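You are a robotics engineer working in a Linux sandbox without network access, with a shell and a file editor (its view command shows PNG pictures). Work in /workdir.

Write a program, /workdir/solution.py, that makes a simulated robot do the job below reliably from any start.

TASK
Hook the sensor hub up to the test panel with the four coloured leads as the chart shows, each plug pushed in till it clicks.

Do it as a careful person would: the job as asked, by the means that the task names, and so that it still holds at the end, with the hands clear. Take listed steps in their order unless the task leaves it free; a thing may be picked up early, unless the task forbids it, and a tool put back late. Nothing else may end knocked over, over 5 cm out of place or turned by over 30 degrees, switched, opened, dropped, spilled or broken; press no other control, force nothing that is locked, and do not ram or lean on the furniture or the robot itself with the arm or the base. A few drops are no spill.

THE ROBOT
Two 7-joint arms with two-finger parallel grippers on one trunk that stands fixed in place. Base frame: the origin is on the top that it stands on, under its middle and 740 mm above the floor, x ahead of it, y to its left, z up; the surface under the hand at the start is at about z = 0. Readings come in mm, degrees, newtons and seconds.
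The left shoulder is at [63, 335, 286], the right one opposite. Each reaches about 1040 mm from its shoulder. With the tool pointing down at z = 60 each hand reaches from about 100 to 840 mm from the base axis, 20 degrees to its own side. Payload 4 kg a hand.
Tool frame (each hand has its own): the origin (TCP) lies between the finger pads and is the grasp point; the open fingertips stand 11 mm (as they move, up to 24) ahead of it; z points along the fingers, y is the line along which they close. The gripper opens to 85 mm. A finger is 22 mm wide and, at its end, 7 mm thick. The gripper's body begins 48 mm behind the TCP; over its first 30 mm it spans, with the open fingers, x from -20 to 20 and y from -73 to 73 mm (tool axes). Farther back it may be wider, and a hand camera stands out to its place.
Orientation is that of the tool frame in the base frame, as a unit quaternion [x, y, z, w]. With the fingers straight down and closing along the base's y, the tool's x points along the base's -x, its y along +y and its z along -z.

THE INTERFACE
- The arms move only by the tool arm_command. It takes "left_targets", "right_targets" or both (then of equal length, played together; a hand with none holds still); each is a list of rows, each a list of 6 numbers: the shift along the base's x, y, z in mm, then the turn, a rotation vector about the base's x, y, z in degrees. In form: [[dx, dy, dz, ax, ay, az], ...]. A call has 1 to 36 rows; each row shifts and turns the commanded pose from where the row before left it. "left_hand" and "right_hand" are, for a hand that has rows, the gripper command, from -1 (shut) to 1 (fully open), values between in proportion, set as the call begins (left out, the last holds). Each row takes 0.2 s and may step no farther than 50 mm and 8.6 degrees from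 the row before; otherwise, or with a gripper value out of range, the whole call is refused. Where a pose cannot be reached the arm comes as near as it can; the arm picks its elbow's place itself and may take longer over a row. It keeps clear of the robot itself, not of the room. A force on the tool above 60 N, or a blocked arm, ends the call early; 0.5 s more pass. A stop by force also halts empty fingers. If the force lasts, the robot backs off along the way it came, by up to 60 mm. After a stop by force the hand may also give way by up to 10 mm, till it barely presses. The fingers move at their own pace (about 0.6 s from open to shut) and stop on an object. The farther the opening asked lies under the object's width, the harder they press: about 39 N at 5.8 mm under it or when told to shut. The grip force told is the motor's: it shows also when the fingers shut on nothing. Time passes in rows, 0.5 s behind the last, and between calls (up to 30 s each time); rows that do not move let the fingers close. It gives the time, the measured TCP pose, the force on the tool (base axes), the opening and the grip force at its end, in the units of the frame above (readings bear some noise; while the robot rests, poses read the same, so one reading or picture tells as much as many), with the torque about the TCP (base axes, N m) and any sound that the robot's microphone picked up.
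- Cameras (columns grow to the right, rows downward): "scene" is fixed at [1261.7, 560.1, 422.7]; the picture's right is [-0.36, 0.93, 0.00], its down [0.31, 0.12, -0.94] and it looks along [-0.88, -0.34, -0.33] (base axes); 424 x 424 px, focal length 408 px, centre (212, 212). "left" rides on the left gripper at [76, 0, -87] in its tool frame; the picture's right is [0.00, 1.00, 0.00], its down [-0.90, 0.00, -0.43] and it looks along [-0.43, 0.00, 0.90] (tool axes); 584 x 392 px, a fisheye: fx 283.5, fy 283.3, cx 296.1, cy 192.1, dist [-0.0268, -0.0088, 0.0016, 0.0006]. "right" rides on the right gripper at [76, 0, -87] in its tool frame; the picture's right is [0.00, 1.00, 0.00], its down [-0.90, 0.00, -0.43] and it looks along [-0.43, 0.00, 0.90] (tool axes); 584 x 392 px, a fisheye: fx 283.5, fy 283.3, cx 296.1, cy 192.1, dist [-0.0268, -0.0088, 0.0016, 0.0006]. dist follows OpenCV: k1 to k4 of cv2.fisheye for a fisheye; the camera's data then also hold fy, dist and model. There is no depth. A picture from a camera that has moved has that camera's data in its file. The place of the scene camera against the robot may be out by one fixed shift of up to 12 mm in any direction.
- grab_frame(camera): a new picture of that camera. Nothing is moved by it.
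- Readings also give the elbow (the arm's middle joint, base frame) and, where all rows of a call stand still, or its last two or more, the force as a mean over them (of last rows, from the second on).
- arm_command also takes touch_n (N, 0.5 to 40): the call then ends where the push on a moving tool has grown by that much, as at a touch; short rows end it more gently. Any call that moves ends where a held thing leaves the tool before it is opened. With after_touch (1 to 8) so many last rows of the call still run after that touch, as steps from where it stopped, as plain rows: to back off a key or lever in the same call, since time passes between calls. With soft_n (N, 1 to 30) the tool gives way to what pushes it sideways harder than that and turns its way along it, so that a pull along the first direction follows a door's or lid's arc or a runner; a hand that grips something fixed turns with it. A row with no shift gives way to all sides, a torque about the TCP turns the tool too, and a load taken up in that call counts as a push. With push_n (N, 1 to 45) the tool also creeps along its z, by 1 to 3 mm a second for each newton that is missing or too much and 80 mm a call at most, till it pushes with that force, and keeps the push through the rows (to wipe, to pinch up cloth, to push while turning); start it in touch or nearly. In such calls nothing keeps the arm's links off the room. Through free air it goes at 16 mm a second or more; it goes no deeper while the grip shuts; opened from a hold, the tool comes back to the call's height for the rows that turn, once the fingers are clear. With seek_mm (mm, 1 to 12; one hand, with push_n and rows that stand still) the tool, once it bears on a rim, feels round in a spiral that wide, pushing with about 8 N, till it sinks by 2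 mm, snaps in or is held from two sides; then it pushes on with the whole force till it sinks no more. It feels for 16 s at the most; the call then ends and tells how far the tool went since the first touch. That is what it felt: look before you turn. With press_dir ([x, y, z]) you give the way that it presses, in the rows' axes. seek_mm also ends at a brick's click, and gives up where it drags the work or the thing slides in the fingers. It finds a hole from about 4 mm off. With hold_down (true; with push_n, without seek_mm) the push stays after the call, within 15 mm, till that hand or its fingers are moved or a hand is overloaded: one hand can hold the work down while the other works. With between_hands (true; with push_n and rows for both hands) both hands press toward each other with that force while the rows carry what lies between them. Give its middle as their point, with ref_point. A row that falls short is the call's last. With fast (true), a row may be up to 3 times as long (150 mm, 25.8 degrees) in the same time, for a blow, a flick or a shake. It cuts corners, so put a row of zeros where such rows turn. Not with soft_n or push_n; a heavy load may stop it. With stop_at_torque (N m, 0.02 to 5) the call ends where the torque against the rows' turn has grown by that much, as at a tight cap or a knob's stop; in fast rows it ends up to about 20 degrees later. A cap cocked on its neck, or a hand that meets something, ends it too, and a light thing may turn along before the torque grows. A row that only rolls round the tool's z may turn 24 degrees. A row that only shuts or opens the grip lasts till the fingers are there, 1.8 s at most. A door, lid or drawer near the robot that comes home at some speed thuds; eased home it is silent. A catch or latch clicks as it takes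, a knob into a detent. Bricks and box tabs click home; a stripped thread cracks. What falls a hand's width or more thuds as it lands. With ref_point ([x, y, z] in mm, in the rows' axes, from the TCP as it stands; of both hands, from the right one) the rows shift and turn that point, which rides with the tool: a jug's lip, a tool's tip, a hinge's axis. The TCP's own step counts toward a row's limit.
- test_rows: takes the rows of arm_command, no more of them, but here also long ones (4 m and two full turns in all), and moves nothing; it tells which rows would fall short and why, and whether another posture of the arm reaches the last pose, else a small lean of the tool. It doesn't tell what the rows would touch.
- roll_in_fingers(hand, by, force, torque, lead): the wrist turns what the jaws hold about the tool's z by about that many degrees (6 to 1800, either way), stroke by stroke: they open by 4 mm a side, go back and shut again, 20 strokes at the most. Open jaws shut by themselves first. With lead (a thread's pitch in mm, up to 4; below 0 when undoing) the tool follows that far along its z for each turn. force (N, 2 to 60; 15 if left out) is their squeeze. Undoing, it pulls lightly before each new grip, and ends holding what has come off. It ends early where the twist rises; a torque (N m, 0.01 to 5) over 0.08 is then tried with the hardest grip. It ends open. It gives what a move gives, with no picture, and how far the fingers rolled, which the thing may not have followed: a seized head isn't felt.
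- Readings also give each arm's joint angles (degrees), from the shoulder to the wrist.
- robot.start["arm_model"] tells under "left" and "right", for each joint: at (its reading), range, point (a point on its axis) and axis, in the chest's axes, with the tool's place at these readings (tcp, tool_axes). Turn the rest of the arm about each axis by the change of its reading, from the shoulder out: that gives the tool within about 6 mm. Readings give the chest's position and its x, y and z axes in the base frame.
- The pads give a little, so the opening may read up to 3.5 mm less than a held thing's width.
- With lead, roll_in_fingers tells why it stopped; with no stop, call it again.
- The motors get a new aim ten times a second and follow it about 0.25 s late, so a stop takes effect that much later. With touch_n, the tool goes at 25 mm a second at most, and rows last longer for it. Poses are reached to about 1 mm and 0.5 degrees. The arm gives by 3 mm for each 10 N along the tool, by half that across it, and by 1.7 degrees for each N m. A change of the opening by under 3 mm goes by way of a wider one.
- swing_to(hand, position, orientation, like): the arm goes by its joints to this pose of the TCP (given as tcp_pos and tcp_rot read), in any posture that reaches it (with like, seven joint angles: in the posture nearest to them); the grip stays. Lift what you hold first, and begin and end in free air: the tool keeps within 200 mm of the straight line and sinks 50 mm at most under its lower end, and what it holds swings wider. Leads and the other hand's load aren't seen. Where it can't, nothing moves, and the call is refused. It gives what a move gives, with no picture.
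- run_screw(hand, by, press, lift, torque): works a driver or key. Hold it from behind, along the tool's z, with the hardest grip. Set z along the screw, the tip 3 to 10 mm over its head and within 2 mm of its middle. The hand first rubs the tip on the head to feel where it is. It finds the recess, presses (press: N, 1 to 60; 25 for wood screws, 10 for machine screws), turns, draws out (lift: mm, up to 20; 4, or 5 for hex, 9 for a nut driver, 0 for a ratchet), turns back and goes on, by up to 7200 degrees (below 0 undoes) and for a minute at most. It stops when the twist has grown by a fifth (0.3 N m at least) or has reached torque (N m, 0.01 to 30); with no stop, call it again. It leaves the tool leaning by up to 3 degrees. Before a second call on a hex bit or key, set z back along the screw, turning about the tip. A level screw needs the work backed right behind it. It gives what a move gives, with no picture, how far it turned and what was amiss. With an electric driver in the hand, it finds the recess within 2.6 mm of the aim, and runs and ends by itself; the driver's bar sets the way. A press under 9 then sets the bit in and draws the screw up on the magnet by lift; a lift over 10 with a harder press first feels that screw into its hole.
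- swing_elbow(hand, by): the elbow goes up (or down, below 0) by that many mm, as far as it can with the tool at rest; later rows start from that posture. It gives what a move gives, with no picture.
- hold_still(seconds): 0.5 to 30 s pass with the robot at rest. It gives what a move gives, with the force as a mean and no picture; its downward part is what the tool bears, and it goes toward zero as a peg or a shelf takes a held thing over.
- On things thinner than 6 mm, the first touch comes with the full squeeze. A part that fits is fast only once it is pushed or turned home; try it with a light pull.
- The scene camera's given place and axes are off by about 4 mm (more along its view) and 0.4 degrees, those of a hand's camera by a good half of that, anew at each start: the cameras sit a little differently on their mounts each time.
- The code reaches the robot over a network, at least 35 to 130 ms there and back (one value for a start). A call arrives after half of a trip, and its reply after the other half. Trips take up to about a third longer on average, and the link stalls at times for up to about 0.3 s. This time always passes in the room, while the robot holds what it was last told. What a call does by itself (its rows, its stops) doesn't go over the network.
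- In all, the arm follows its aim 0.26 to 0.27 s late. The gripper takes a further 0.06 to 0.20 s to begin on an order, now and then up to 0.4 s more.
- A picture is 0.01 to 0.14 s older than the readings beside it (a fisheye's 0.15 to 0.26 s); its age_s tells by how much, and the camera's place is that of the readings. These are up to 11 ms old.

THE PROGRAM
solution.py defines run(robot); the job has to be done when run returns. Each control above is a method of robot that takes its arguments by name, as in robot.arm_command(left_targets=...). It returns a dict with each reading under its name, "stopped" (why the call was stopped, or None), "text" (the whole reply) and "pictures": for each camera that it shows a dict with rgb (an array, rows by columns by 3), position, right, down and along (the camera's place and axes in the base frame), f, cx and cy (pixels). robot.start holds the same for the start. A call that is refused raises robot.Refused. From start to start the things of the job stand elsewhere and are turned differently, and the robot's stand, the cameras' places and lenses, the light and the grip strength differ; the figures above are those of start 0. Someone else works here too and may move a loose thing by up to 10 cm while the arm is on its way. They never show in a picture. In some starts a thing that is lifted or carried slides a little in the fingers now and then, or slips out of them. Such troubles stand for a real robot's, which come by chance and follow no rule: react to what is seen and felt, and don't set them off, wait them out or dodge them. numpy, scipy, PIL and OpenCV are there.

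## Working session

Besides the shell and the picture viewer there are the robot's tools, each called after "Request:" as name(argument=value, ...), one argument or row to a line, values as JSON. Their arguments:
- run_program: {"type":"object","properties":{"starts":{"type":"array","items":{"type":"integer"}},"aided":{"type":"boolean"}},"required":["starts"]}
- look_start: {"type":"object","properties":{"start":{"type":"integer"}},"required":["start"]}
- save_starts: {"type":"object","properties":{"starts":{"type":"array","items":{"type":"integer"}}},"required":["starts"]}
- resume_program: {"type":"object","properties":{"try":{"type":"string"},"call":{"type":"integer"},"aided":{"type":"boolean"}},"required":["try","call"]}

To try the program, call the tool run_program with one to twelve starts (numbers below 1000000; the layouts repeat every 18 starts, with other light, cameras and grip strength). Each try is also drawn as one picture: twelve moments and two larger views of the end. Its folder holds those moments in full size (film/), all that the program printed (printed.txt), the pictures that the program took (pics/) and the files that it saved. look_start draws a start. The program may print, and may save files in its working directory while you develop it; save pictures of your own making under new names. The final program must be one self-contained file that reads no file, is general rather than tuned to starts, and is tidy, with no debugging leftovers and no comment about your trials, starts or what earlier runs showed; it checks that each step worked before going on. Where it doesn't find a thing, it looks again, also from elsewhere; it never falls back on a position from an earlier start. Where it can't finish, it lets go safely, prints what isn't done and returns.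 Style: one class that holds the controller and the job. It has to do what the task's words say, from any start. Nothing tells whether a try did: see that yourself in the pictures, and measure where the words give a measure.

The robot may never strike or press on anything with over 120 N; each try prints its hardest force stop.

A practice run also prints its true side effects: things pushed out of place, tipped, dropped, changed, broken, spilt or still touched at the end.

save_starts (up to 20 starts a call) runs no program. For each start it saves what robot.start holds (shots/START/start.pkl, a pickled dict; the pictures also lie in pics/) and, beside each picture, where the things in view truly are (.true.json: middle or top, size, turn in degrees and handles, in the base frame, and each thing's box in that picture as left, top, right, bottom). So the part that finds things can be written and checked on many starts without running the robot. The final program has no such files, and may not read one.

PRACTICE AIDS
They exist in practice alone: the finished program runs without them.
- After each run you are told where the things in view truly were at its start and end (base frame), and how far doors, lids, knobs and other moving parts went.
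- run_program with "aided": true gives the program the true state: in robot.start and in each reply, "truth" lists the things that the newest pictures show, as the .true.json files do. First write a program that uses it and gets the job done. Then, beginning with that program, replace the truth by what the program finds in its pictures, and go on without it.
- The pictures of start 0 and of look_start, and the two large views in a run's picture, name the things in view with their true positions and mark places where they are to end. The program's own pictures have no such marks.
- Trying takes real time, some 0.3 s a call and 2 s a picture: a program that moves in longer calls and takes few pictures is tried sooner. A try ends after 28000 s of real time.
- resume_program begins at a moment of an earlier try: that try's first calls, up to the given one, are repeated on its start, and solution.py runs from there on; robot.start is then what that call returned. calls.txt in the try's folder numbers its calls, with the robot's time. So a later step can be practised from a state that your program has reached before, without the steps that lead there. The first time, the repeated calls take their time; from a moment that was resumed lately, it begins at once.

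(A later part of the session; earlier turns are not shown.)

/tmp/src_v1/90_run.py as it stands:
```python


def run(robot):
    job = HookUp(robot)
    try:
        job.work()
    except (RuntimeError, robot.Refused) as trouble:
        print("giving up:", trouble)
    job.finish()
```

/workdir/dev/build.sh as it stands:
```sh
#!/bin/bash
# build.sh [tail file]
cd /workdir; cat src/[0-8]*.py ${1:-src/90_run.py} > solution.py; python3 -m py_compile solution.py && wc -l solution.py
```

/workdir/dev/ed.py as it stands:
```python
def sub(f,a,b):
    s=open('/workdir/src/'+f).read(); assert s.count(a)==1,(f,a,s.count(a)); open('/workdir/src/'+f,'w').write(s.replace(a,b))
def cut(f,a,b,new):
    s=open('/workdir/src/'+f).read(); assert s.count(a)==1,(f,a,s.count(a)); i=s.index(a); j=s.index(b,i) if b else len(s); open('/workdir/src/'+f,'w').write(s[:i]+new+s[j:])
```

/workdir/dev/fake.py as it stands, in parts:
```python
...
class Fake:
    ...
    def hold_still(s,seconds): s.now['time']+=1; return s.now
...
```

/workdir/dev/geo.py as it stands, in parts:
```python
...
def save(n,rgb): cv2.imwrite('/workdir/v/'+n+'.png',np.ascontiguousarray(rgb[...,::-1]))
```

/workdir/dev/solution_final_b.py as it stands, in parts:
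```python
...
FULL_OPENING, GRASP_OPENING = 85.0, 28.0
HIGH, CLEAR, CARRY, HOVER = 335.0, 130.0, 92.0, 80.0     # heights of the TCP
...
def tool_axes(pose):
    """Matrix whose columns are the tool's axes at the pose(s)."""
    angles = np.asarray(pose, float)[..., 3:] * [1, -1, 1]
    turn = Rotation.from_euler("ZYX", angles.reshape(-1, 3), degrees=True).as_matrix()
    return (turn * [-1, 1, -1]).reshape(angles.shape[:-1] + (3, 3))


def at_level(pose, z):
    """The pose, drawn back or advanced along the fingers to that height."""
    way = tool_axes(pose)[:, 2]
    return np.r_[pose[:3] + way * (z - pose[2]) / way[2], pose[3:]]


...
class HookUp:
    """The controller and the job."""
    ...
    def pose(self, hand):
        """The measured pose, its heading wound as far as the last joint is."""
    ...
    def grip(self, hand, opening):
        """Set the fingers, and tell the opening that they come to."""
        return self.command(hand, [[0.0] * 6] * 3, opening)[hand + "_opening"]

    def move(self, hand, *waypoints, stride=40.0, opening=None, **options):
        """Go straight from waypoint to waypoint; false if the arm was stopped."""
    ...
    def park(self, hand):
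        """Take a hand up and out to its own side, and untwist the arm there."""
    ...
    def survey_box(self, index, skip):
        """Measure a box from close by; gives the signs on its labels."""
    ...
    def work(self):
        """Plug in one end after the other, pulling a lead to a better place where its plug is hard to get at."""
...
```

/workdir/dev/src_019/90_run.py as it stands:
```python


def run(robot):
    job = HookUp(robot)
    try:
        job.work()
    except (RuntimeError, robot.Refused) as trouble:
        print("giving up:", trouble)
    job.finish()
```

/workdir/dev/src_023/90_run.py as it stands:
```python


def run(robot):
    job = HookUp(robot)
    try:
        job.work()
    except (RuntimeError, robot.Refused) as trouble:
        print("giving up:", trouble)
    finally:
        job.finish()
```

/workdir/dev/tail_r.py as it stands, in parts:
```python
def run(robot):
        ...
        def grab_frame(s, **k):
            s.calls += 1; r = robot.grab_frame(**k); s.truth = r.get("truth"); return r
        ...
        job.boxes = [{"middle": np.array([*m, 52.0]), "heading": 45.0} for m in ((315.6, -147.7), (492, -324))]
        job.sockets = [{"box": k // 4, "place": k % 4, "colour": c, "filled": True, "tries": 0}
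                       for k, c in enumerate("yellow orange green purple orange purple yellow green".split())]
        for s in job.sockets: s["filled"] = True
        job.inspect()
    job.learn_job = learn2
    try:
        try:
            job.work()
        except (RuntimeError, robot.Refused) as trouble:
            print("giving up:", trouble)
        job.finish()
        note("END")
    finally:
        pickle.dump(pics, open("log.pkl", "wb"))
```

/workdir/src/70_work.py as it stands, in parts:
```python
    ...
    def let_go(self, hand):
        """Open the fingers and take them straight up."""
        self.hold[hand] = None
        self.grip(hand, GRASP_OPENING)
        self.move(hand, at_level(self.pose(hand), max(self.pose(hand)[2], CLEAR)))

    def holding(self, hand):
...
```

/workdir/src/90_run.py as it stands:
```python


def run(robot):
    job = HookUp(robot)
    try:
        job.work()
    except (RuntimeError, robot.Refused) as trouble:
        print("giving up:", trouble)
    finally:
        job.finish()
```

View /workdir/v/z.png

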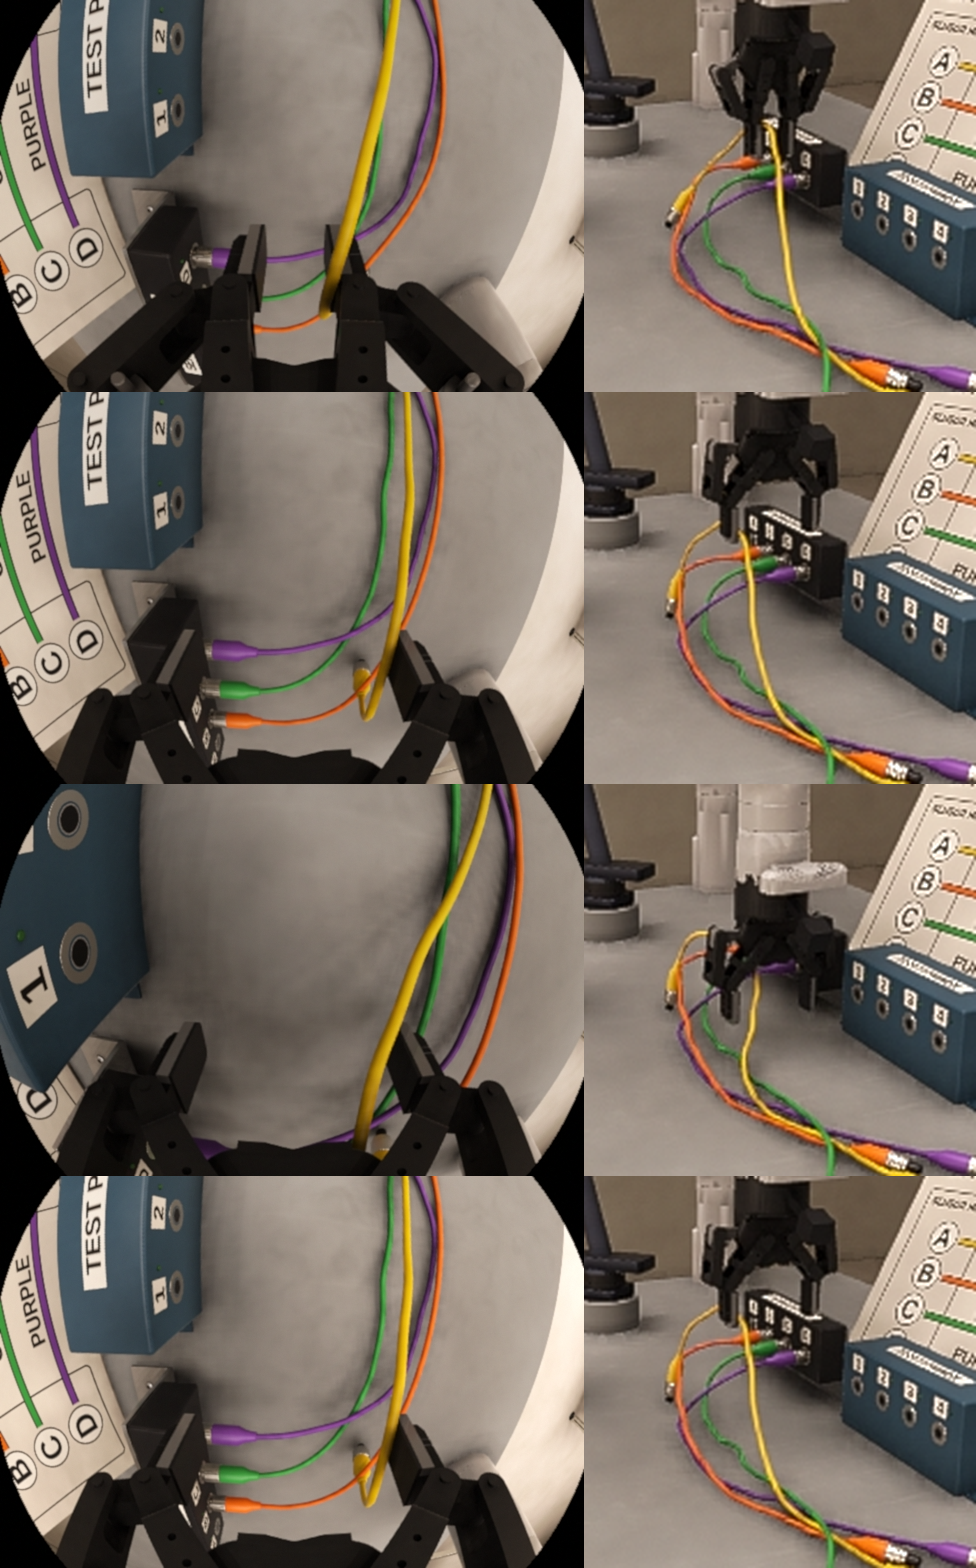

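```bash
cd /workdir; cat > dev/tail_p.py <<'EOF'



def run(robot):
    np.set_printoptions(suppress=True)
    job = HookUp(robot); hand = "left"
    def show(tag):
        job.now = robot.hold_still(seconds=0.5)
        for cam in ("scene", "left"):
            r = robot.grab_frame(camera=cam)
        t = r["truth"]; t = t["things"] if isinstance(t, dict) else t
        print(tag, job.pose(hand).round(0), job.now[hand + "_opening"], job.now[hand + "_contact_force"], [(x["centre"], x.get("top_z")) for x in t if "yellow" in x["name"]])
    low = job.pose(hand)
    side = np.r_[tool_axes(low)[:, 1], 0, 0, 0]
    job.grip(hand, GRASP_OPENING)
    job.move(hand, at_level(job.pose(hand), CLEAR))
    job.move(hand, at_level(low, 170) - 70 * side); show("pulled on")
    job.move(hand, at_level(low, 200) - 70 * side, opening=FULL_OPENING); show("wide")
    job.move(hand, at_level(low, 200) - 10 * side); show("sway 60")
    job.move(hand, at_level(low, 200) + 50 * side); show("sway 120")
EOF
dev/build.sh dev/tail_p.py
cat > dev/pv.py <<'EOF'
from PIL import Image
import glob, sys
L=sorted(glob.glob(f'/workdir/runs/{sys.argv[1]}*/pics/*_left.png')); S=sorted(glob.glob(f'/workdir/runs/{sys.argv[1]}*/pics/*_scene.png'))
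W=Image.new('RGB',(584+392,392*len(L)))
for i,(l,s) in enumerate(zip(L,S)):
    W.paste(Image.open(l).convert('RGB'),(0,392*i)); W.paste(Image.open(s).convert('RGB').crop((140,90,350,300)).resize((392,392),Image.LANCZOS),(584,392*i))
W.save('/workdir/v/z.png')
EOF
```

```text
1371 solution.py
```

Request:
resume_program(
  try="028_start180004",
  call=325,
  aided=true,
)

```text
start 180004: the program ran to its end; ended at 810 s after 18 calls; force stops 0; side effects: none; picture: runs/032_start180004/film.png
truly, at the start (base frame, mm): green lead middle [344.0, -482.0, 3.0]; green plug middle [138.0, -301.0, 8.0], turned 52.0 degrees; green plug middle [548.0, -665.0, 8.0], turned 53.0 degrees; yellow lead middle [224.0, -297.0, 3.0]; yellow plug middle [4.0, -123.0, 8.0], turned 56.0 degrees; yellow plug middle [444.0, -471.0, 8.0], turned 62.0 degrees; purple lead middle [282.0, -221.0, 4.0]; purple plug middle [77.0, -39.0, 8.0], turned -148.0 degrees; purple plug middle [494.0, -392.0, 8.0], turned -34.0 degrees; orange lead middle [387.0, -300.0, 3.0]; orange plug middle [216.0, -79.0, 8.0], turned 56.0 degrees; orange plug middle [559.0, -521.0, 8.0], turned 158.0 degrees; hook-up chart middle [596.0, -111.0, 133.0], turned -37.0 degrees
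truly, at the end (base frame, mm): green lead middle [375.0, -380.0, 15.0]; green plug middle [320.0, -173.0, 51.0], turned -40.0 degrees; green plug middle [509.0, -597.0, 10.0], turned -168.0 degrees; yellow lead middle [393.0, -324.0, 28.0]; yellow plug middle [209.0, -282.0, 14.0], turned -59.0 degrees; yellow plug middle [520.0, -543.0, 9.0], turned 39.0 degrees; purple lead middle [368.0, -395.0, 12.0]; purple plug middle [352.0, -205.0, 52.0], turned -31.0 degrees; purple plug middle [589.0, -507.0, 8.0], turned -98.0 degrees; orange lead middle [324.0, -371.0, 16.0]; orange plug middle [287.0, -141.0, 52.0], turned 137.0 degrees; orange plug middle [533.0, -518.0, 9.0], turned 69.0 degrees; hook-up chart middle [596.0, -111.0, 133.0], turned -37.0 degrees
pulled on [ 400. -238.  170.  138.   -0.    0.] 28.2 [-0.9, -0.7, -0.4] [([421.0, -344.0, 107.0], 186.0), ([296.0, -249.0, 57.0], None), ([530.0, -552.0, 9.0], None)]
wide [ 398. -236.  201.  138.   -0.    0.] 85.1 [0.8, -0.5, 0.1] [([393.0, -324.0, 28.0], 63.0), ([209.0, -282.0, 14.0], None), ([520.0, -543.0, 9.0], None)]
sway 60 [ 358. -283.  198.  138.   -0.    0.] 85.1 [0.3, 0.1, -0.5] [([393.0, -324.0, 28.0], 63.0), ([209.0, -282.0, 14.0], None), ([520.0, -543.0, 9.0], None)]
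sway 120 [ 324. -320.  201.  138.   -0.    0.] 85.1 [0.0, 0.0, 0.1] [([393.0, -324.0, 28.0], 63.0), ([209.0, -282.0, 14.0], None), ([520.0, -543.0, 9.0], None)]
```

```bash
cd /workdir; python3 dev/pv.py 032
```

```text
(no output)
```

View /workdir/v/z.png

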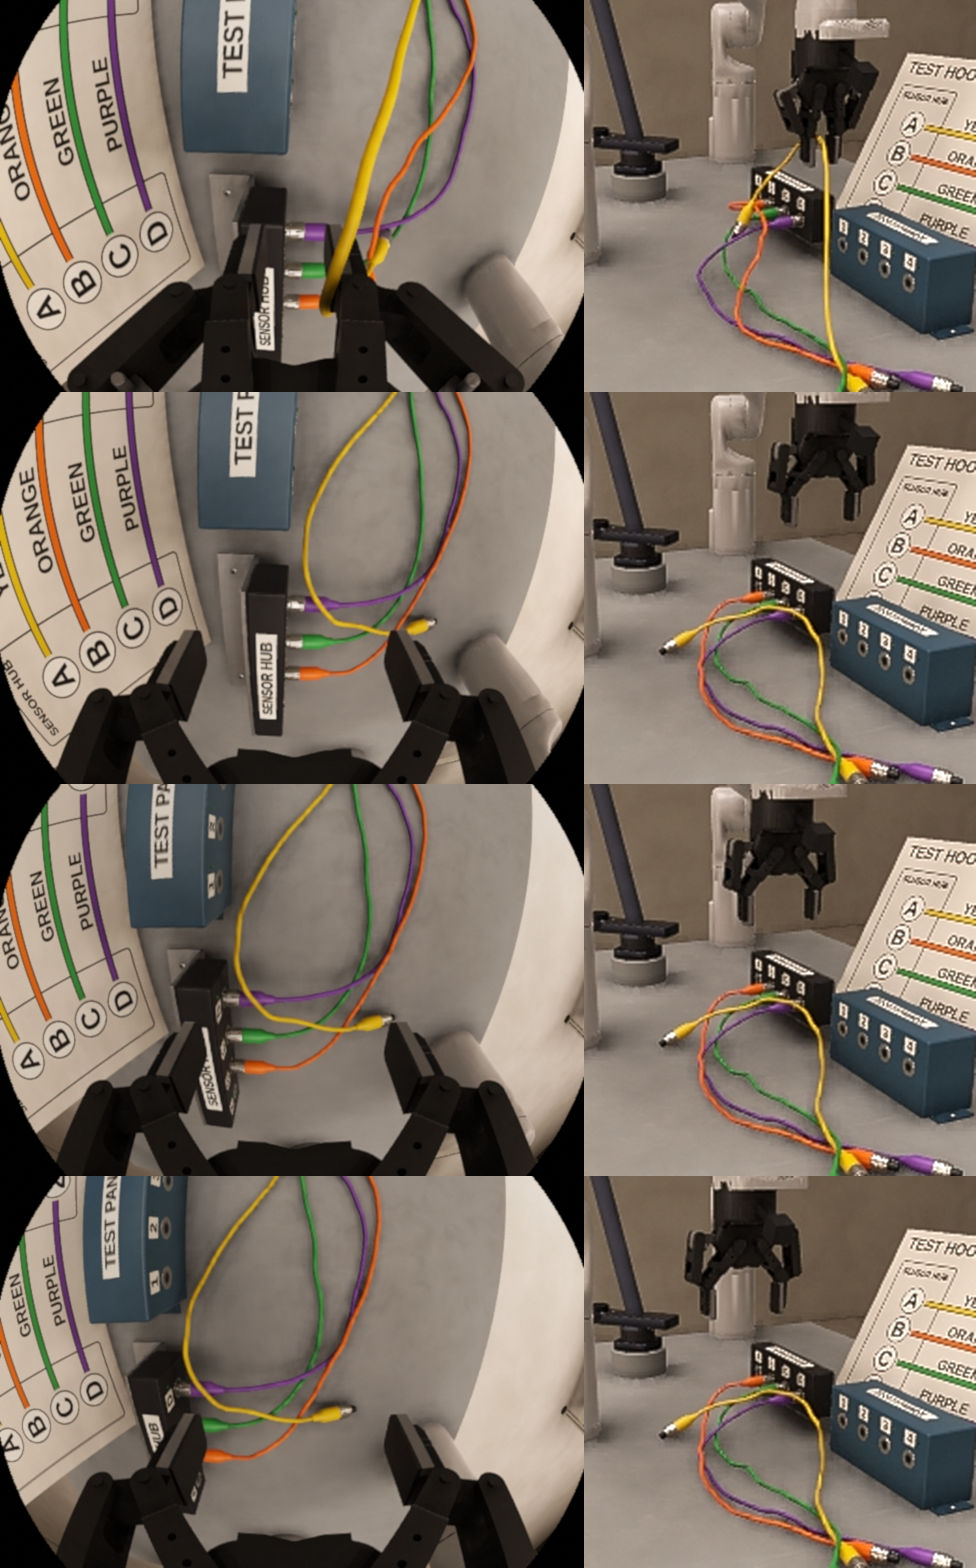

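```bash
cd /workdir/dev; python3 - <<'EOF'
from ed import *
sub('70_work.py','''        """Open the fingers and take them straight up."""
        self.hold[hand] = None
        self.grip(hand, GRASP_OPENING)
        self.move(hand, at_level(self.pose(hand), max(self.pose(hand)[2], CLEAR)))
''','''        """Open the fingers and take them straight up; there open them wide, to shed a cable that hangs on a pad."""
        self.hold[hand] = None
        self.grip(hand, GRASP_OPENING)
        self.move(hand, at_level(self.pose(hand), max(self.pose(hand)[2], CLEAR)))
        self.grip(hand, FULL_OPENING)
''')
EOF
cd /workdir; cat > dev/tail_p.py <<'EOF'



def run(robot):
    np.set_printoptions(suppress=True)
    job = HookUp(robot); hand = "left"
    job.boxes = [{"middle": np.array([315.6, -147.7, 52]), "heading": 45.0}, {"middle": np.array([492, -324, 52.0]), "heading": 45.0}]
    def show(tag):
        job.now = robot.hold_still(seconds=0.5)
        for cam in ("scene", "left"):
            r = robot.grab_frame(camera=cam)
        t = r["truth"]; t = t["things"] if isinstance(t, dict) else t
        print(tag, job.pose(hand).round(0), job.now[hand + "_opening"], job.now[hand + "_contact_force"], [(x["centre"], x.get("top_z")) for x in t if "yellow" in x["name"]])
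    job.let_go(hand); show("let go")
    print(job.park(hand)); show("parked")
EOF
dev/build.sh dev/tail_p.py
```

```text
1367 solution.py
```

Request:
resume_program(
  try="028_start180004",
  call=325,
  aided=true,
)

```text
start 180004: the program ran to its end; ended at 813 s after 12 calls; force stops 0; side effects: none; picture: runs/033_start180004/film.png
truly, at the start (base frame, mm): green lead middle [344.0, -482.0, 3.0]; green plug middle [138.0, -301.0, 8.0], turned 52.0 degrees; green plug middle [548.0, -665.0, 8.0], turned 53.0 degrees; yellow lead middle [224.0, -297.0, 3.0]; yellow plug middle [4.0, -123.0, 8.0], turned 56.0 degrees; yellow plug middle [444.0, -471.0, 8.0], turned 62.0 degrees; purple lead middle [282.0, -221.0, 4.0]; purple plug middle [77.0, -39.0, 8.0], turned -148.0 degrees; purple plug middle [494.0, -392.0, 8.0], turned -34.0 degrees; orange lead middle [387.0, -300.0, 3.0]; orange plug middle [216.0, -79.0, 8.0], turned 56.0 degrees; orange plug middle [559.0, -521.0, 8.0], turned 158.0 degrees; hook-up chart middle [596.0, -111.0, 133.0], turned -37.0 degrees
truly, at the end (base frame, mm): green lead middle [370.0, -390.0, 17.0]; green plug middle [320.0, -173.0, 51.0], turned -40.0 degrees; green plug middle [503.0, -619.0, 9.0], turned -163.0 degrees; yellow lead middle [382.0, -386.0, 57.0]; yellow plug middle [228.0, -262.0, 26.0], turned -134.0 degrees; yellow plug middle [561.0, -563.0, 8.0], turned 57.0 degrees; purple lead middle [368.0, -396.0, 13.0]; purple plug middle [352.0, -205.0, 52.0], turned -31.0 degrees; purple plug middle [589.0, -507.0, 8.0], turned -98.0 degrees; orange lead middle [322.0, -368.0, 25.0]; orange plug middle [287.0, -141.0, 51.0], turned 138.0 degrees; orange plug middle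 [529.0, -524.0, 8.0], turned 75.0 degrees
let go [ 351. -289.  129.  138.   -0.    0.] 84.9 [-0.5, 0.2, -0.2] [([382.0, -386.0, 57.0], 122.0), ([228.0, -262.0, 26.0], None), ([561.0, -563.0, 8.0], None)]
True
parked [197. 706. 360. 273.   0.   0.] 84.9 [0.0, -0.6, 0.3] [([382.0, -386.0, 57.0], 122.0), ([228.0, -262.0, 26.0], None), ([561.0, -563.0, 8.0], None)]
```

```bash
cd /workdir; python3 dev/pv.py 033
```

```text
(no output)
```

View /workdir/v/z.png

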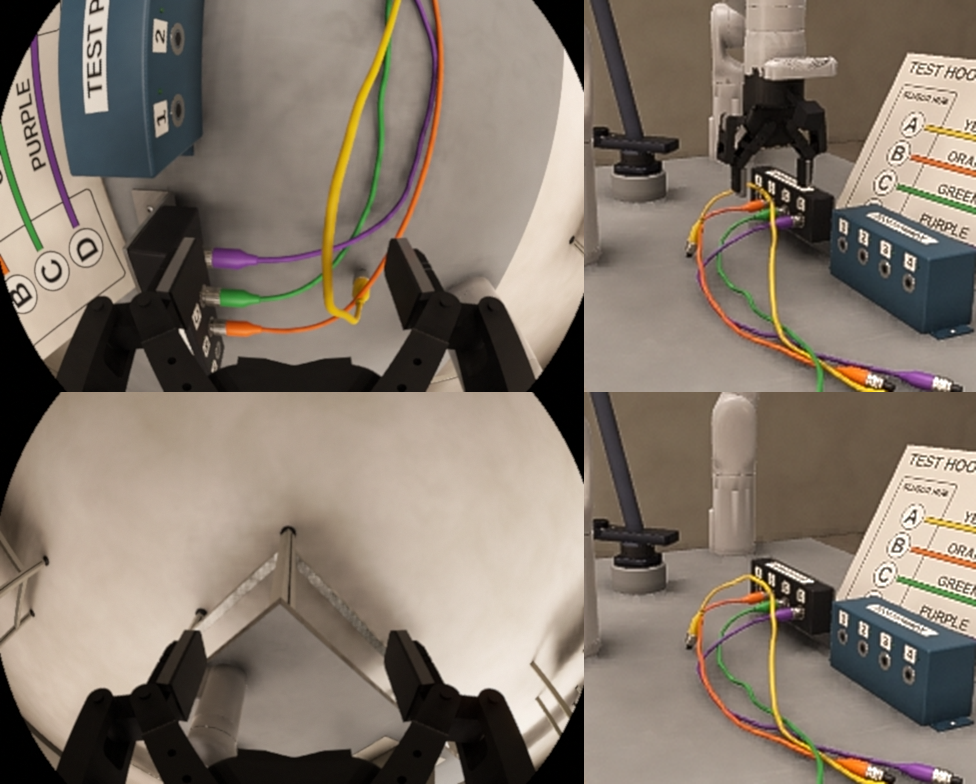

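```bash
cd /workdir; cat src/30_boxes.py src/40_chart.py; cat runs/028_start180004/printed.txt; tail -4 runs/033*/calls.txt
```

```text
    # ---------------------------------------------------------------- the boxes

    def spot_panel(self, pictures):
        """Middle and long direction of the footprint that is blue in all the pictures, or None."""
        step = 4.0
        ground = sheet(np.array([400.0, 0, 0]), unit(0.0), unit(90.0), 1200, 1800, step)
        votes, counts = np.zeros(ground.shape[:2]), np.zeros(ground.shape[:2])
        for picture in pictures:
            blue = self.coloured(picture, PANEL_HUE, 0.19, 0.04).astype(np.uint8)
            blue = cv2.morphologyEx(blue, cv2.MORPH_OPEN, np.ones((3, 3)))
            layer = np.where(picture["grey"] < 0.13, np.nan, 0.0).astype(np.float32)
            for outline in cv2.findContours(blue, cv2.RETR_EXTERNAL, cv2.CHAIN_APPROX_SIMPLE)[0]:
                cv2.fillConvexPoly(layer, cv2.convexHull(outline), 1.0)
            for z in (8.0, 44.0, 80.0):
                seen = sample(picture, layer, ground + z * UP, np.nan)
                votes += np.nan_to_num(seen)
                counts += np.isfinite(seen)
        evidence = ((votes - 3 * (counts - votes)) / (3 * len(pictures))).astype(np.float32)
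        offsets = sheet(np.zeros(3), unit(0.0), unit(90.0), 220, 220, step)
        best = (0.25, None)
        for heading in np.arange(0.0, 180.0, 3.0):
            along, across = abs(offsets @ unit(heading)), abs(offsets @ unit(heading + 90))
            inside = (along < BOX_LENGTH / 2 + 4) & (across < BOX_DEPTH / 2 + 4)
            fit = cv2.filter2D(evidence, -1, (inside / inside.sum()).astype(np.float32))
            if fit.max() > best[0]:
                best = (fit.max(), (ground[np.unravel_index(fit.argmax(), fit.shape)], heading))
        return best[1]

    @staticmethod
    def face_pattern(right, up):
        """How bright a box's face is, by the distance from the middle of the nearest socket."""
        def within(distance):
            return np.clip(0.5 - distance / 1.5, 0, 1)
        radius = np.hypot(right, up)
        label = within(abs(right) - LABEL_SIZE[0] / 2) * within(abs(up - LABEL_RISE) - LABEL_SIZE[1] / 2)
        sign = within(abs(right) - 4) * within(abs(up - LABEL_RISE) - 5.5)
        ring = within(radius - RING_RADIUS) * within(HOLE_RADIUS - radius)
        return (label - 0.45 * sign + 0.5 * ring).astype(np.float32)

    def face_match(self, picture, box, spread=0.0):
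        """How well the picture shows a face at the box's place, for each shift along it of up to spread."""
        step, rise = 1.5, 10.0
        flat = sheet(rise * UP, unit(0.0), -UP, 180, 51, step)
        right = flat[..., 0] - SOCKET_OFFSETS[abs(flat[..., :1] - SOCKET_OFFSETS).argmin(-1)]
        points = sheet(box["middle"] + rise * UP, unit(box["heading"] - 90), -UP, 180 + 2 * spread, 51, step)
        fit = cv2.matchTemplate(sample(picture, picture["grey"], points), self.face_pattern(right, flat[..., 2]),
                                cv2.TM_CCOEFF_NORMED)[0]
        return (np.arange(len(fit)) - (len(fit) - 1) / 2) * step, fit

    @staticmethod
    def shifted(box, right, out, turn):
        """The box, moved along and out of its face and turned."""
        return {"middle": box["middle"] + right * unit(box["heading"] - 90) - out * unit(box["heading"]),
                "heading": box["heading"] + turn}

    def find_face(self, picture, guess, rights, out, turn):
        """The best-fitting face within those ranges of the guess, and how well it fits."""
        best = (-1.0, guess)
        for right in np.arange(rights[0] + 30, rights[1], 60.0):
            for change in itertools.product(np.arange(-out, out + 1, 3.0), np.arange(-turn, turn + 1, 3.0)):
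                box = self.shifted(guess, right, *change)
                shifts, fit = self.face_match(picture, box, 33.0)
                if fit.max() > best[0]:
                    best = (fit.max(), self.shifted(box, shifts[fit.argmax()], 0, 0))
        result = optimize.minimize(lambda x: -self.face_match(picture, self.shifted(best[1], *x))[1][0], np.zeros(3),
                                   method="Nelder-Mead", options={"initial_simplex": np.eye(4, 3, -1), "xatol": 0.03})
        return -result.fun, self.shifted(best[1], *result.x)

    def locate_boxes(self):
        """Find the blue panel from above, then its face and the hub's beside it."""
        scene = self.develop(self.now["pictures"]["scene"])
        pictures = [scene] + [self.from_hand(hand, self.now["pictures"][hand]) for hand in HANDS]
        footprint = self.spot_panel(pictures)
        for place in ((400, 250), (400, -250), (620, 350), (620, -350), (250, 0)):
            if footprint is None:
                places = np.array([(*place, HIGH + 100.0)])
                pictures += self.views(places * [1, 1, 0], UP, places, 1)
                footprint = self.spot_panel([scene, pictures[-1]])
        if footprint is None:
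            raise RuntimeError("the test panel is nowhere to be seen")
        middle, along = footprint
        for heading in sorted((along - 90, along + 90), key=lambda h: (scene["position"] - middle) @ unit(h)):
            guess = {"middle": middle - BOX_DEPTH / 2 * unit(heading) + SOCKET_Z * UP, "heading": heading}
            places = self.lattice(guess, range(-240, 241, 60), (220, 270, 320), (410,))
            for picture in self.views(self.lattice(guess, range(-330, 331, 110), (3,), (65,)), -unit(heading), places):
                fit, panel = self.find_face(picture, guess, (-60, 60), 27, 9)
                hubs = [self.find_face(picture, panel, rights, 36, 9) for rights in ((-350, -170), (170, 350))]
                hub_fit, hub = max(hubs, key=lambda found: found[0])
                if min(fit, hub_fit) > 0.55:
                    self.boxes = [hub, panel]
                    return
        raise RuntimeError("the sockets are nowhere to be seen")

    def survey_box(self, index, skip):
        """Measure a box from close by; gives the signs on its labels."""
        box = self.boxes[index]
        places = self.lattice(box, range(-100, 101, 25), (130, 155, 180), (150, 180, 210))
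        face = self.lattice(box, (-85, 0, 85), (3,), (40, 88))
        for picture in self.views(face, -unit(box["heading"]), places, 3, skip):
            fit, found = self.find_face(picture, box, (-30, 30), 12, 3)
            if fit > 0.8:
                self.boxes[index] = found
                right = unit(found["heading"] - 90)
                label = sheet(found["middle"] + LABEL_RISE * UP, right, -UP, 15, 14, 0.25)
                return [sample(picture, picture["grey"], label + offset * right) for offset in SOCKET_OFFSETS]
        raise RuntimeError("a box's sockets can't be made out")

    # ---------------------------------------------------------------- the chart

    def read_chart(self, picture, labels):
        """Per socket, the colour of the chart's line that ends at the sign on its label; None if unsure."""
        bench, step = self.bench(), 0.7
        rising = np.sin(np.radians(CHART_LEAN)) * unit(bench["heading"]) + np.cos(np.radians(CHART_LEAN)) * UP
        centre = self.lattice(bench, (0,), (-CHART_MIDDLE,), (120,))[0]
        points = sheet(centre, unit(bench["heading"] - 90), -rising, 900, 440, step)
        grey = sample(picture, picture["grey"], points)
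        signs = [(label, scale) for label in labels for scale in np.geomspace(1.6, 3.4, 12)]
        signs = [cv2.resize(label, None, fx=0.25 * scale / step, fy=0.25 * scale / step) for label, scale in signs]
        colours, fits = [], []
        for colour in HUES:
            painted = sample(picture, self.lead_pixels(picture, colour).astype(np.float32), points) > 0.5
            patches, count = ndimage.label(painted)
            lines = []
            for patch in range(1, count + 1):
                pixels = np.argwhere(patches == patch)[:, ::-1]
                if len(pixels) * step ** 2 > 600:
                    middle = pixels.mean(0)
                    _, spread, (along, _) = np.linalg.svd(pixels - middle, full_matrices=False)
                    extent, width = spread * np.sqrt(12 / len(pixels))
                    if extent > 12 * width and len(pixels) > 0.8 * extent * width:
                        lines.append((len(pixels), middle, along * extent))
            if not lines:
                return None
            _, middle, span = max(lines, key=lambda line: line[0])
            for end in (middle - 0.615 * span, middle + 0.615 * span):
                window = cv2.getRectSubPix(grey, (int(68 / step),) * 2, tuple(end))
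                fit = [cv2.matchTemplate(window, sign, cv2.TM_CCOEFF_NORMED).max() for sign in signs]
                fits.append(np.reshape(fit, (len(labels), -1)).max(1))
                colours.append(colour)
        fits = np.array(fits)
        sockets, ends = optimize.linear_sum_assignment(-fits.T)
        chart = [colours[end] for end in ends]
        sure = (fits[ends, sockets] > np.maximum(0.65, fits[ends].max(1) - 0.02)).all()
        return chart if sure and len(set(chart[:4])) == len(set(chart[4:])) == 4 else None

    def learn_job(self):
        """Measure the sockets and read off which lead goes into each."""
        self.locate_boxes()
        for attempt in range(2):
            labels = [label for index in range(2) for label in self.survey_box(index, attempt)]
            bench = self.bench()
            corners = np.r_[self.lattice(bench, (-280, 0, 280), (45 - CHART_MIDDLE,), (45,)),
                            self.lattice(bench, (-280, 0, 280), (-50 - CHART_MIDDLE,), (210,))]
            places = self.lattice(bench, range(-160, 161, 40), (20, 70, 120, 170), (290, 340, 390))
            for picture in self.views(corners, 0.5 * UP - 0.87 * unit(bench["heading"]), places, 3, attempt):
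                chart = self.read_chart(picture, labels)
                if chart:
                    self.sockets = [{"box": k // 4, "place": k % 4, "colour": colour, "filled": False, "tries": 0}
                                    for k, colour in enumerate(chart)]
                    print("from the left, the hub takes", *chart[:4], "and the panel", *chart[4:])
                    return
        raise RuntimeError("the chart can't be read")

from the left, the hub takes yellow orange green purple and the panel orange purple yellow green
green clicked into the hub
purple clicked into the hub
orange clicked into the hub
green clicked into the panel
orange clicked into the panel
purple clicked into the panel
not done: yellow into the hub, yellow into the panel
334 811.9 s arm_command
335 813.0 s hold_still
336 813.0 s grab_frame
337 813.1 s grab_frame
```

```bash
cd /workdir; python3 - <<'EOF'
s=open('dev/tail.py').read()
s=s.replace('''    try:
        try:
            job.work()''','''    def learn():
        job.boxes = [{"middle": np.array([315.6, -147.7, 52]), "heading": 45.0}, {"middle": np.array([492, -324, 52.0]), "heading": 45.0}]
        for i in range(2): job.survey_box(i, 0)
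        job.sockets = [{"box": k // 4, "place": k % 4, "colour": c, "filled": k in (1, 2, 3), "tries": 0} for k, c in enumerate("yellow orange green purple orange purple yellow green".split())]
    job.learn_job = learn
    try:
        try:
            job.work()''')
open('dev/tail_r.py','w').write(s)
EOF
dev/build.sh dev/tail_r.py
```

```text
1433 solution.py
```

Request:
resume_program(
  try="033_start180004",
  call=335,
)

```text
start 180004: the program ran to its end; ended at 1699 s after 345 calls; force stops 0; side effects: none; picture: runs/034_start180004/film.png
truly, at the start (base frame, mm): green lead middle [344.0, -482.0, 3.0]; green plug middle [138.0, -301.0, 8.0], turned 52.0 degrees; green plug middle [548.0, -665.0, 8.0], turned 53.0 degrees; yellow lead middle [224.0, -297.0, 3.0]; yellow plug middle [4.0, -123.0, 8.0], turned 56.0 degrees; yellow plug middle [444.0, -471.0, 8.0], turned 62.0 degrees; purple lead middle [282.0, -221.0, 4.0]; purple plug middle [77.0, -39.0, 8.0], turned -148.0 degrees; purple plug middle [494.0, -392.0, 8.0], turned -34.0 degrees; orange lead middle [387.0, -300.0, 3.0]; orange plug middle [216.0, -79.0, 8.0], turned 56.0 degrees; orange plug middle [559.0, -521.0, 8.0], turned 158.0 degrees; hook-up chart middle [596.0, -111.0, 133.0], turned -37.0 degrees
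truly, at the end (base frame, mm): green lead middle [342.0, -372.0, 23.0]; green plug middle [319.0, -173.0, 51.0], turned -41.0 degrees; green plug middle [529.0, -382.0, 51.0], turned -49.0 degrees; yellow lead middle [294.0, -319.0, 32.0]; yellow plug middle [255.0, -108.0, 52.0], turned 138.0 degrees; yellow plug middle [496.0, -349.0, 51.0], turned 133.0 degrees; purple lead middle [350.0, -371.0, 22.0]; purple plug middle [352.0, -205.0, 52.0], turned -30.0 degrees; purple plug middle [464.0, -317.0, 51.0], turned -58.0 degrees; orange lead middle [282.0, -323.0, 25.0]; orange plug middle [287.0, -141.0, 51.0], turned 138.0 degrees; orange plug middle [431.0, -285.0, 51.0], turned 134.0 degrees
purple clicked into the panel
yellow clicked into the hub
green clicked into the panel
orange clicked into the panel
yellow clicked into the panel
done: all four leads are plugged in at both ends
```

```bash
cd /workdir; cat runs/034*/printed.txt; grep -E "next_step|plug_in|pull |hover -> None|pinch" runs/034*/log.txt | cut -c1-250 | head -60
```

```text
purple clicked into the panel
yellow clicked into the hub
green clicked into the panel
orange clicked into the panel
yellow clicked into the panel
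done: all four leads are plugged in at both ends
 859.6 #23 next_step -> {cost:3.50 thing:{colour:yellow point:[222.8, -262.6, 8.0] heading:178.40 match:0.86 covered:False} hand:left pose:[232.8, -262.9, 29.5, 178.4, 0.0, 0.0] blocked:False socket:{box:0 place:0 colour:yellow}}  
 886.8 #35 hover -> None  cpu7
 910.5 #46 next_step -> {cost:6.40 thing:{colour:yellow point:[226.9, -265.5, 8.0] heading:156.51 match:0.83 covered:False} hand:left pose:[236.0, -269.5, 29.5, 156.5, 0.0, 0.0] blocked:False socket:{box:0 place:0 colour:yellow}}  
 931.4 #53 hover -> None  cpu3
 954.7 #64 next_step -> {cost:4.59 thing:{colour:yellow point:[325.0, -300.4, 3.0] heading:-19.81} hand:left pose:[325.0, -300.4, 24.5, -19.8, 0.0, 0.0] blocked:False place:[176.5, -151.9, 3.0] socket:{box:0 place:0 colour:yellow}}  cpu8
 980.0 #71 hover -> None  
1000.8 #82 next_step -> {cost:0.45 thing:{colour:purple point:[588.1, -509.0, 8.0] heading:-8.99 match:0.91 covered:False} hand:right pose:[578.2, -507.4, 24.5, 171.0, 0.0, 0.0] blocked:False socket:{box:1 place:1 colour:purple}}  
1019.5 #91 pinch -> True 16.70 
1063.3 #105 plug_in -> True  
1085.0 #116 next_step -> {cost:0.15 thing:{colour:yellow point:[199.5, -243.4, 8.0] heading:189.41 match:0.88 covered:False} hand:left pose:[209.4, -241.8, 24.5, 189.4, 0.0, 0.0] blocked:False socket:{box:0 place:0 colour:yellow}}  
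1102.6 #125 pinch -> True 16.40 
1133.4 #141 plug_in -> True  
1150.9 #152 next_step -> {cost:8.28 thing:{colour:yellow point:[220.0, -189.6, 3.0] heading:95.98} hand:left pose:[220.7, -195.8, 26.5, 96.0, 15.0, 0.0] blocked:False place:[177.6, -147.1, 3.0] socket:{box:1 place:2 colour:yellow}}  cpu31
1196.2 #159 hover -> None  
1217.7 #170 next_step -> {cost:9.75 thing:{colour:orange point:[528.2, -525.0, 8.0] heading:-20.53 match:0.91 covered:False} hand:right pose:[533.8, -527.1, 24.5, 159.5, 0.0, 0.0] blocked:True place:[378.2, -525.0, 8.0] socket:{box:1 place:0 colour:o
1262.2 #181 pinch -> False 85.40 
1262.2 #181 pull -> False  
1277.5 #190 next_step -> {cost:8.90 thing:{colour:green point:[462.6, -540.0, 3.0] heading:130.45} hand:right pose:[462.6, -540.0, 24.5, 130.5, 0.0, 0.0] blocked:True place:[362.6, -540.0, 3.0] socket:{box:1 place:3 colour:green}}  cpu47
1331.9 #202 pinch -> False 85.10 
1331.9 #202 pull -> False  
1345.6 #210 next_step -> {cost:0.45 thing:{colour:green point:[505.3, -625.1, 8.0] heading:292.89 match:0.91 covered:False} hand:right pose:[501.4, -615.9, 24.5, 112.9, 0.0, 0.0] blocked:False socket:{box:1 place:3 colour:green}}  cpu32
1398.1 #220 pinch -> True 16.30 
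1432.8 #234 plug_in -> True  
1454.5 #245 next_step -> {cost:5.20 thing:{colour:yellow point:[499.0, -533.5, 8.0] heading:-35.61 match:0.94 covered:False} hand:right pose:[479.5, -519.5, 29.5, 144.4, 0.0, 0.0] blocked:False place:[443.6, -556.5, 8.0] socket:{box:1 place:2 colour:
1505.9 #256 pinch -> True 16.50 
1521.0 #262 pull -> True  
1537.8 #273 next_step -> {cost:0.85 thing:{colour:orange point:[525.8, -530.3, 8.0] heading:337.88 match:0.93 covered:False} hand:right pose:[516.5, -526.6, 24.5, 157.9, 0.0, 0.0] blocked:False socket:{box:1 place:0 colour:orange}}  
1563.0 #285 pinch -> True 16.00 
1602.0 #298 plug_in -> True  
1623.6 #309 next_step -> {cost:0.85 thing:{colour:yellow point:[441.2, -558.0, 8.0] heading:322.44 match:0.92 covered:False} hand:right pose:[433.2, -551.9, 24.5, 142.4, 0.0, 0.0] blocked:False socket:{box:1 place:2 colour:yellow}}  
1651.0 #321 pinch -> True 16.10 
1683.0 #335 plug_in -> True  
```

```bash
cd /workdir; dev/build.sh; cp solution.py dev/solution_final_c.py; diff dev/solution_final_b.py solution.py; awk 'length>120' solution.py | wc -l; md5sum solution.py; python3 -c "print([(n, n%18) for n in (270004,270016,270015,270001,270002,270006,270008,270010,270011,270013,270009,270003)])"
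```

```text
1362 solution.py
1145c1145
<         """Open the fingers and take them straight up."""
---
>         """Open the fingers and take them straight up; there open them wide, to shed a cable that hangs on a pad."""
1148a1149
>         self.grip(hand, FULL_OPENING)
0
5006058bb50a43c9535cfa6c42a3bc04  solution.py
[(270004, 4), (270016, 16), (270015, 15), (270001, 1), (270002, 2), (270006, 6), (270008, 8), (270010, 10), (270011, 11), (270013, 13), (270009, 9), (270003, 3)]
```

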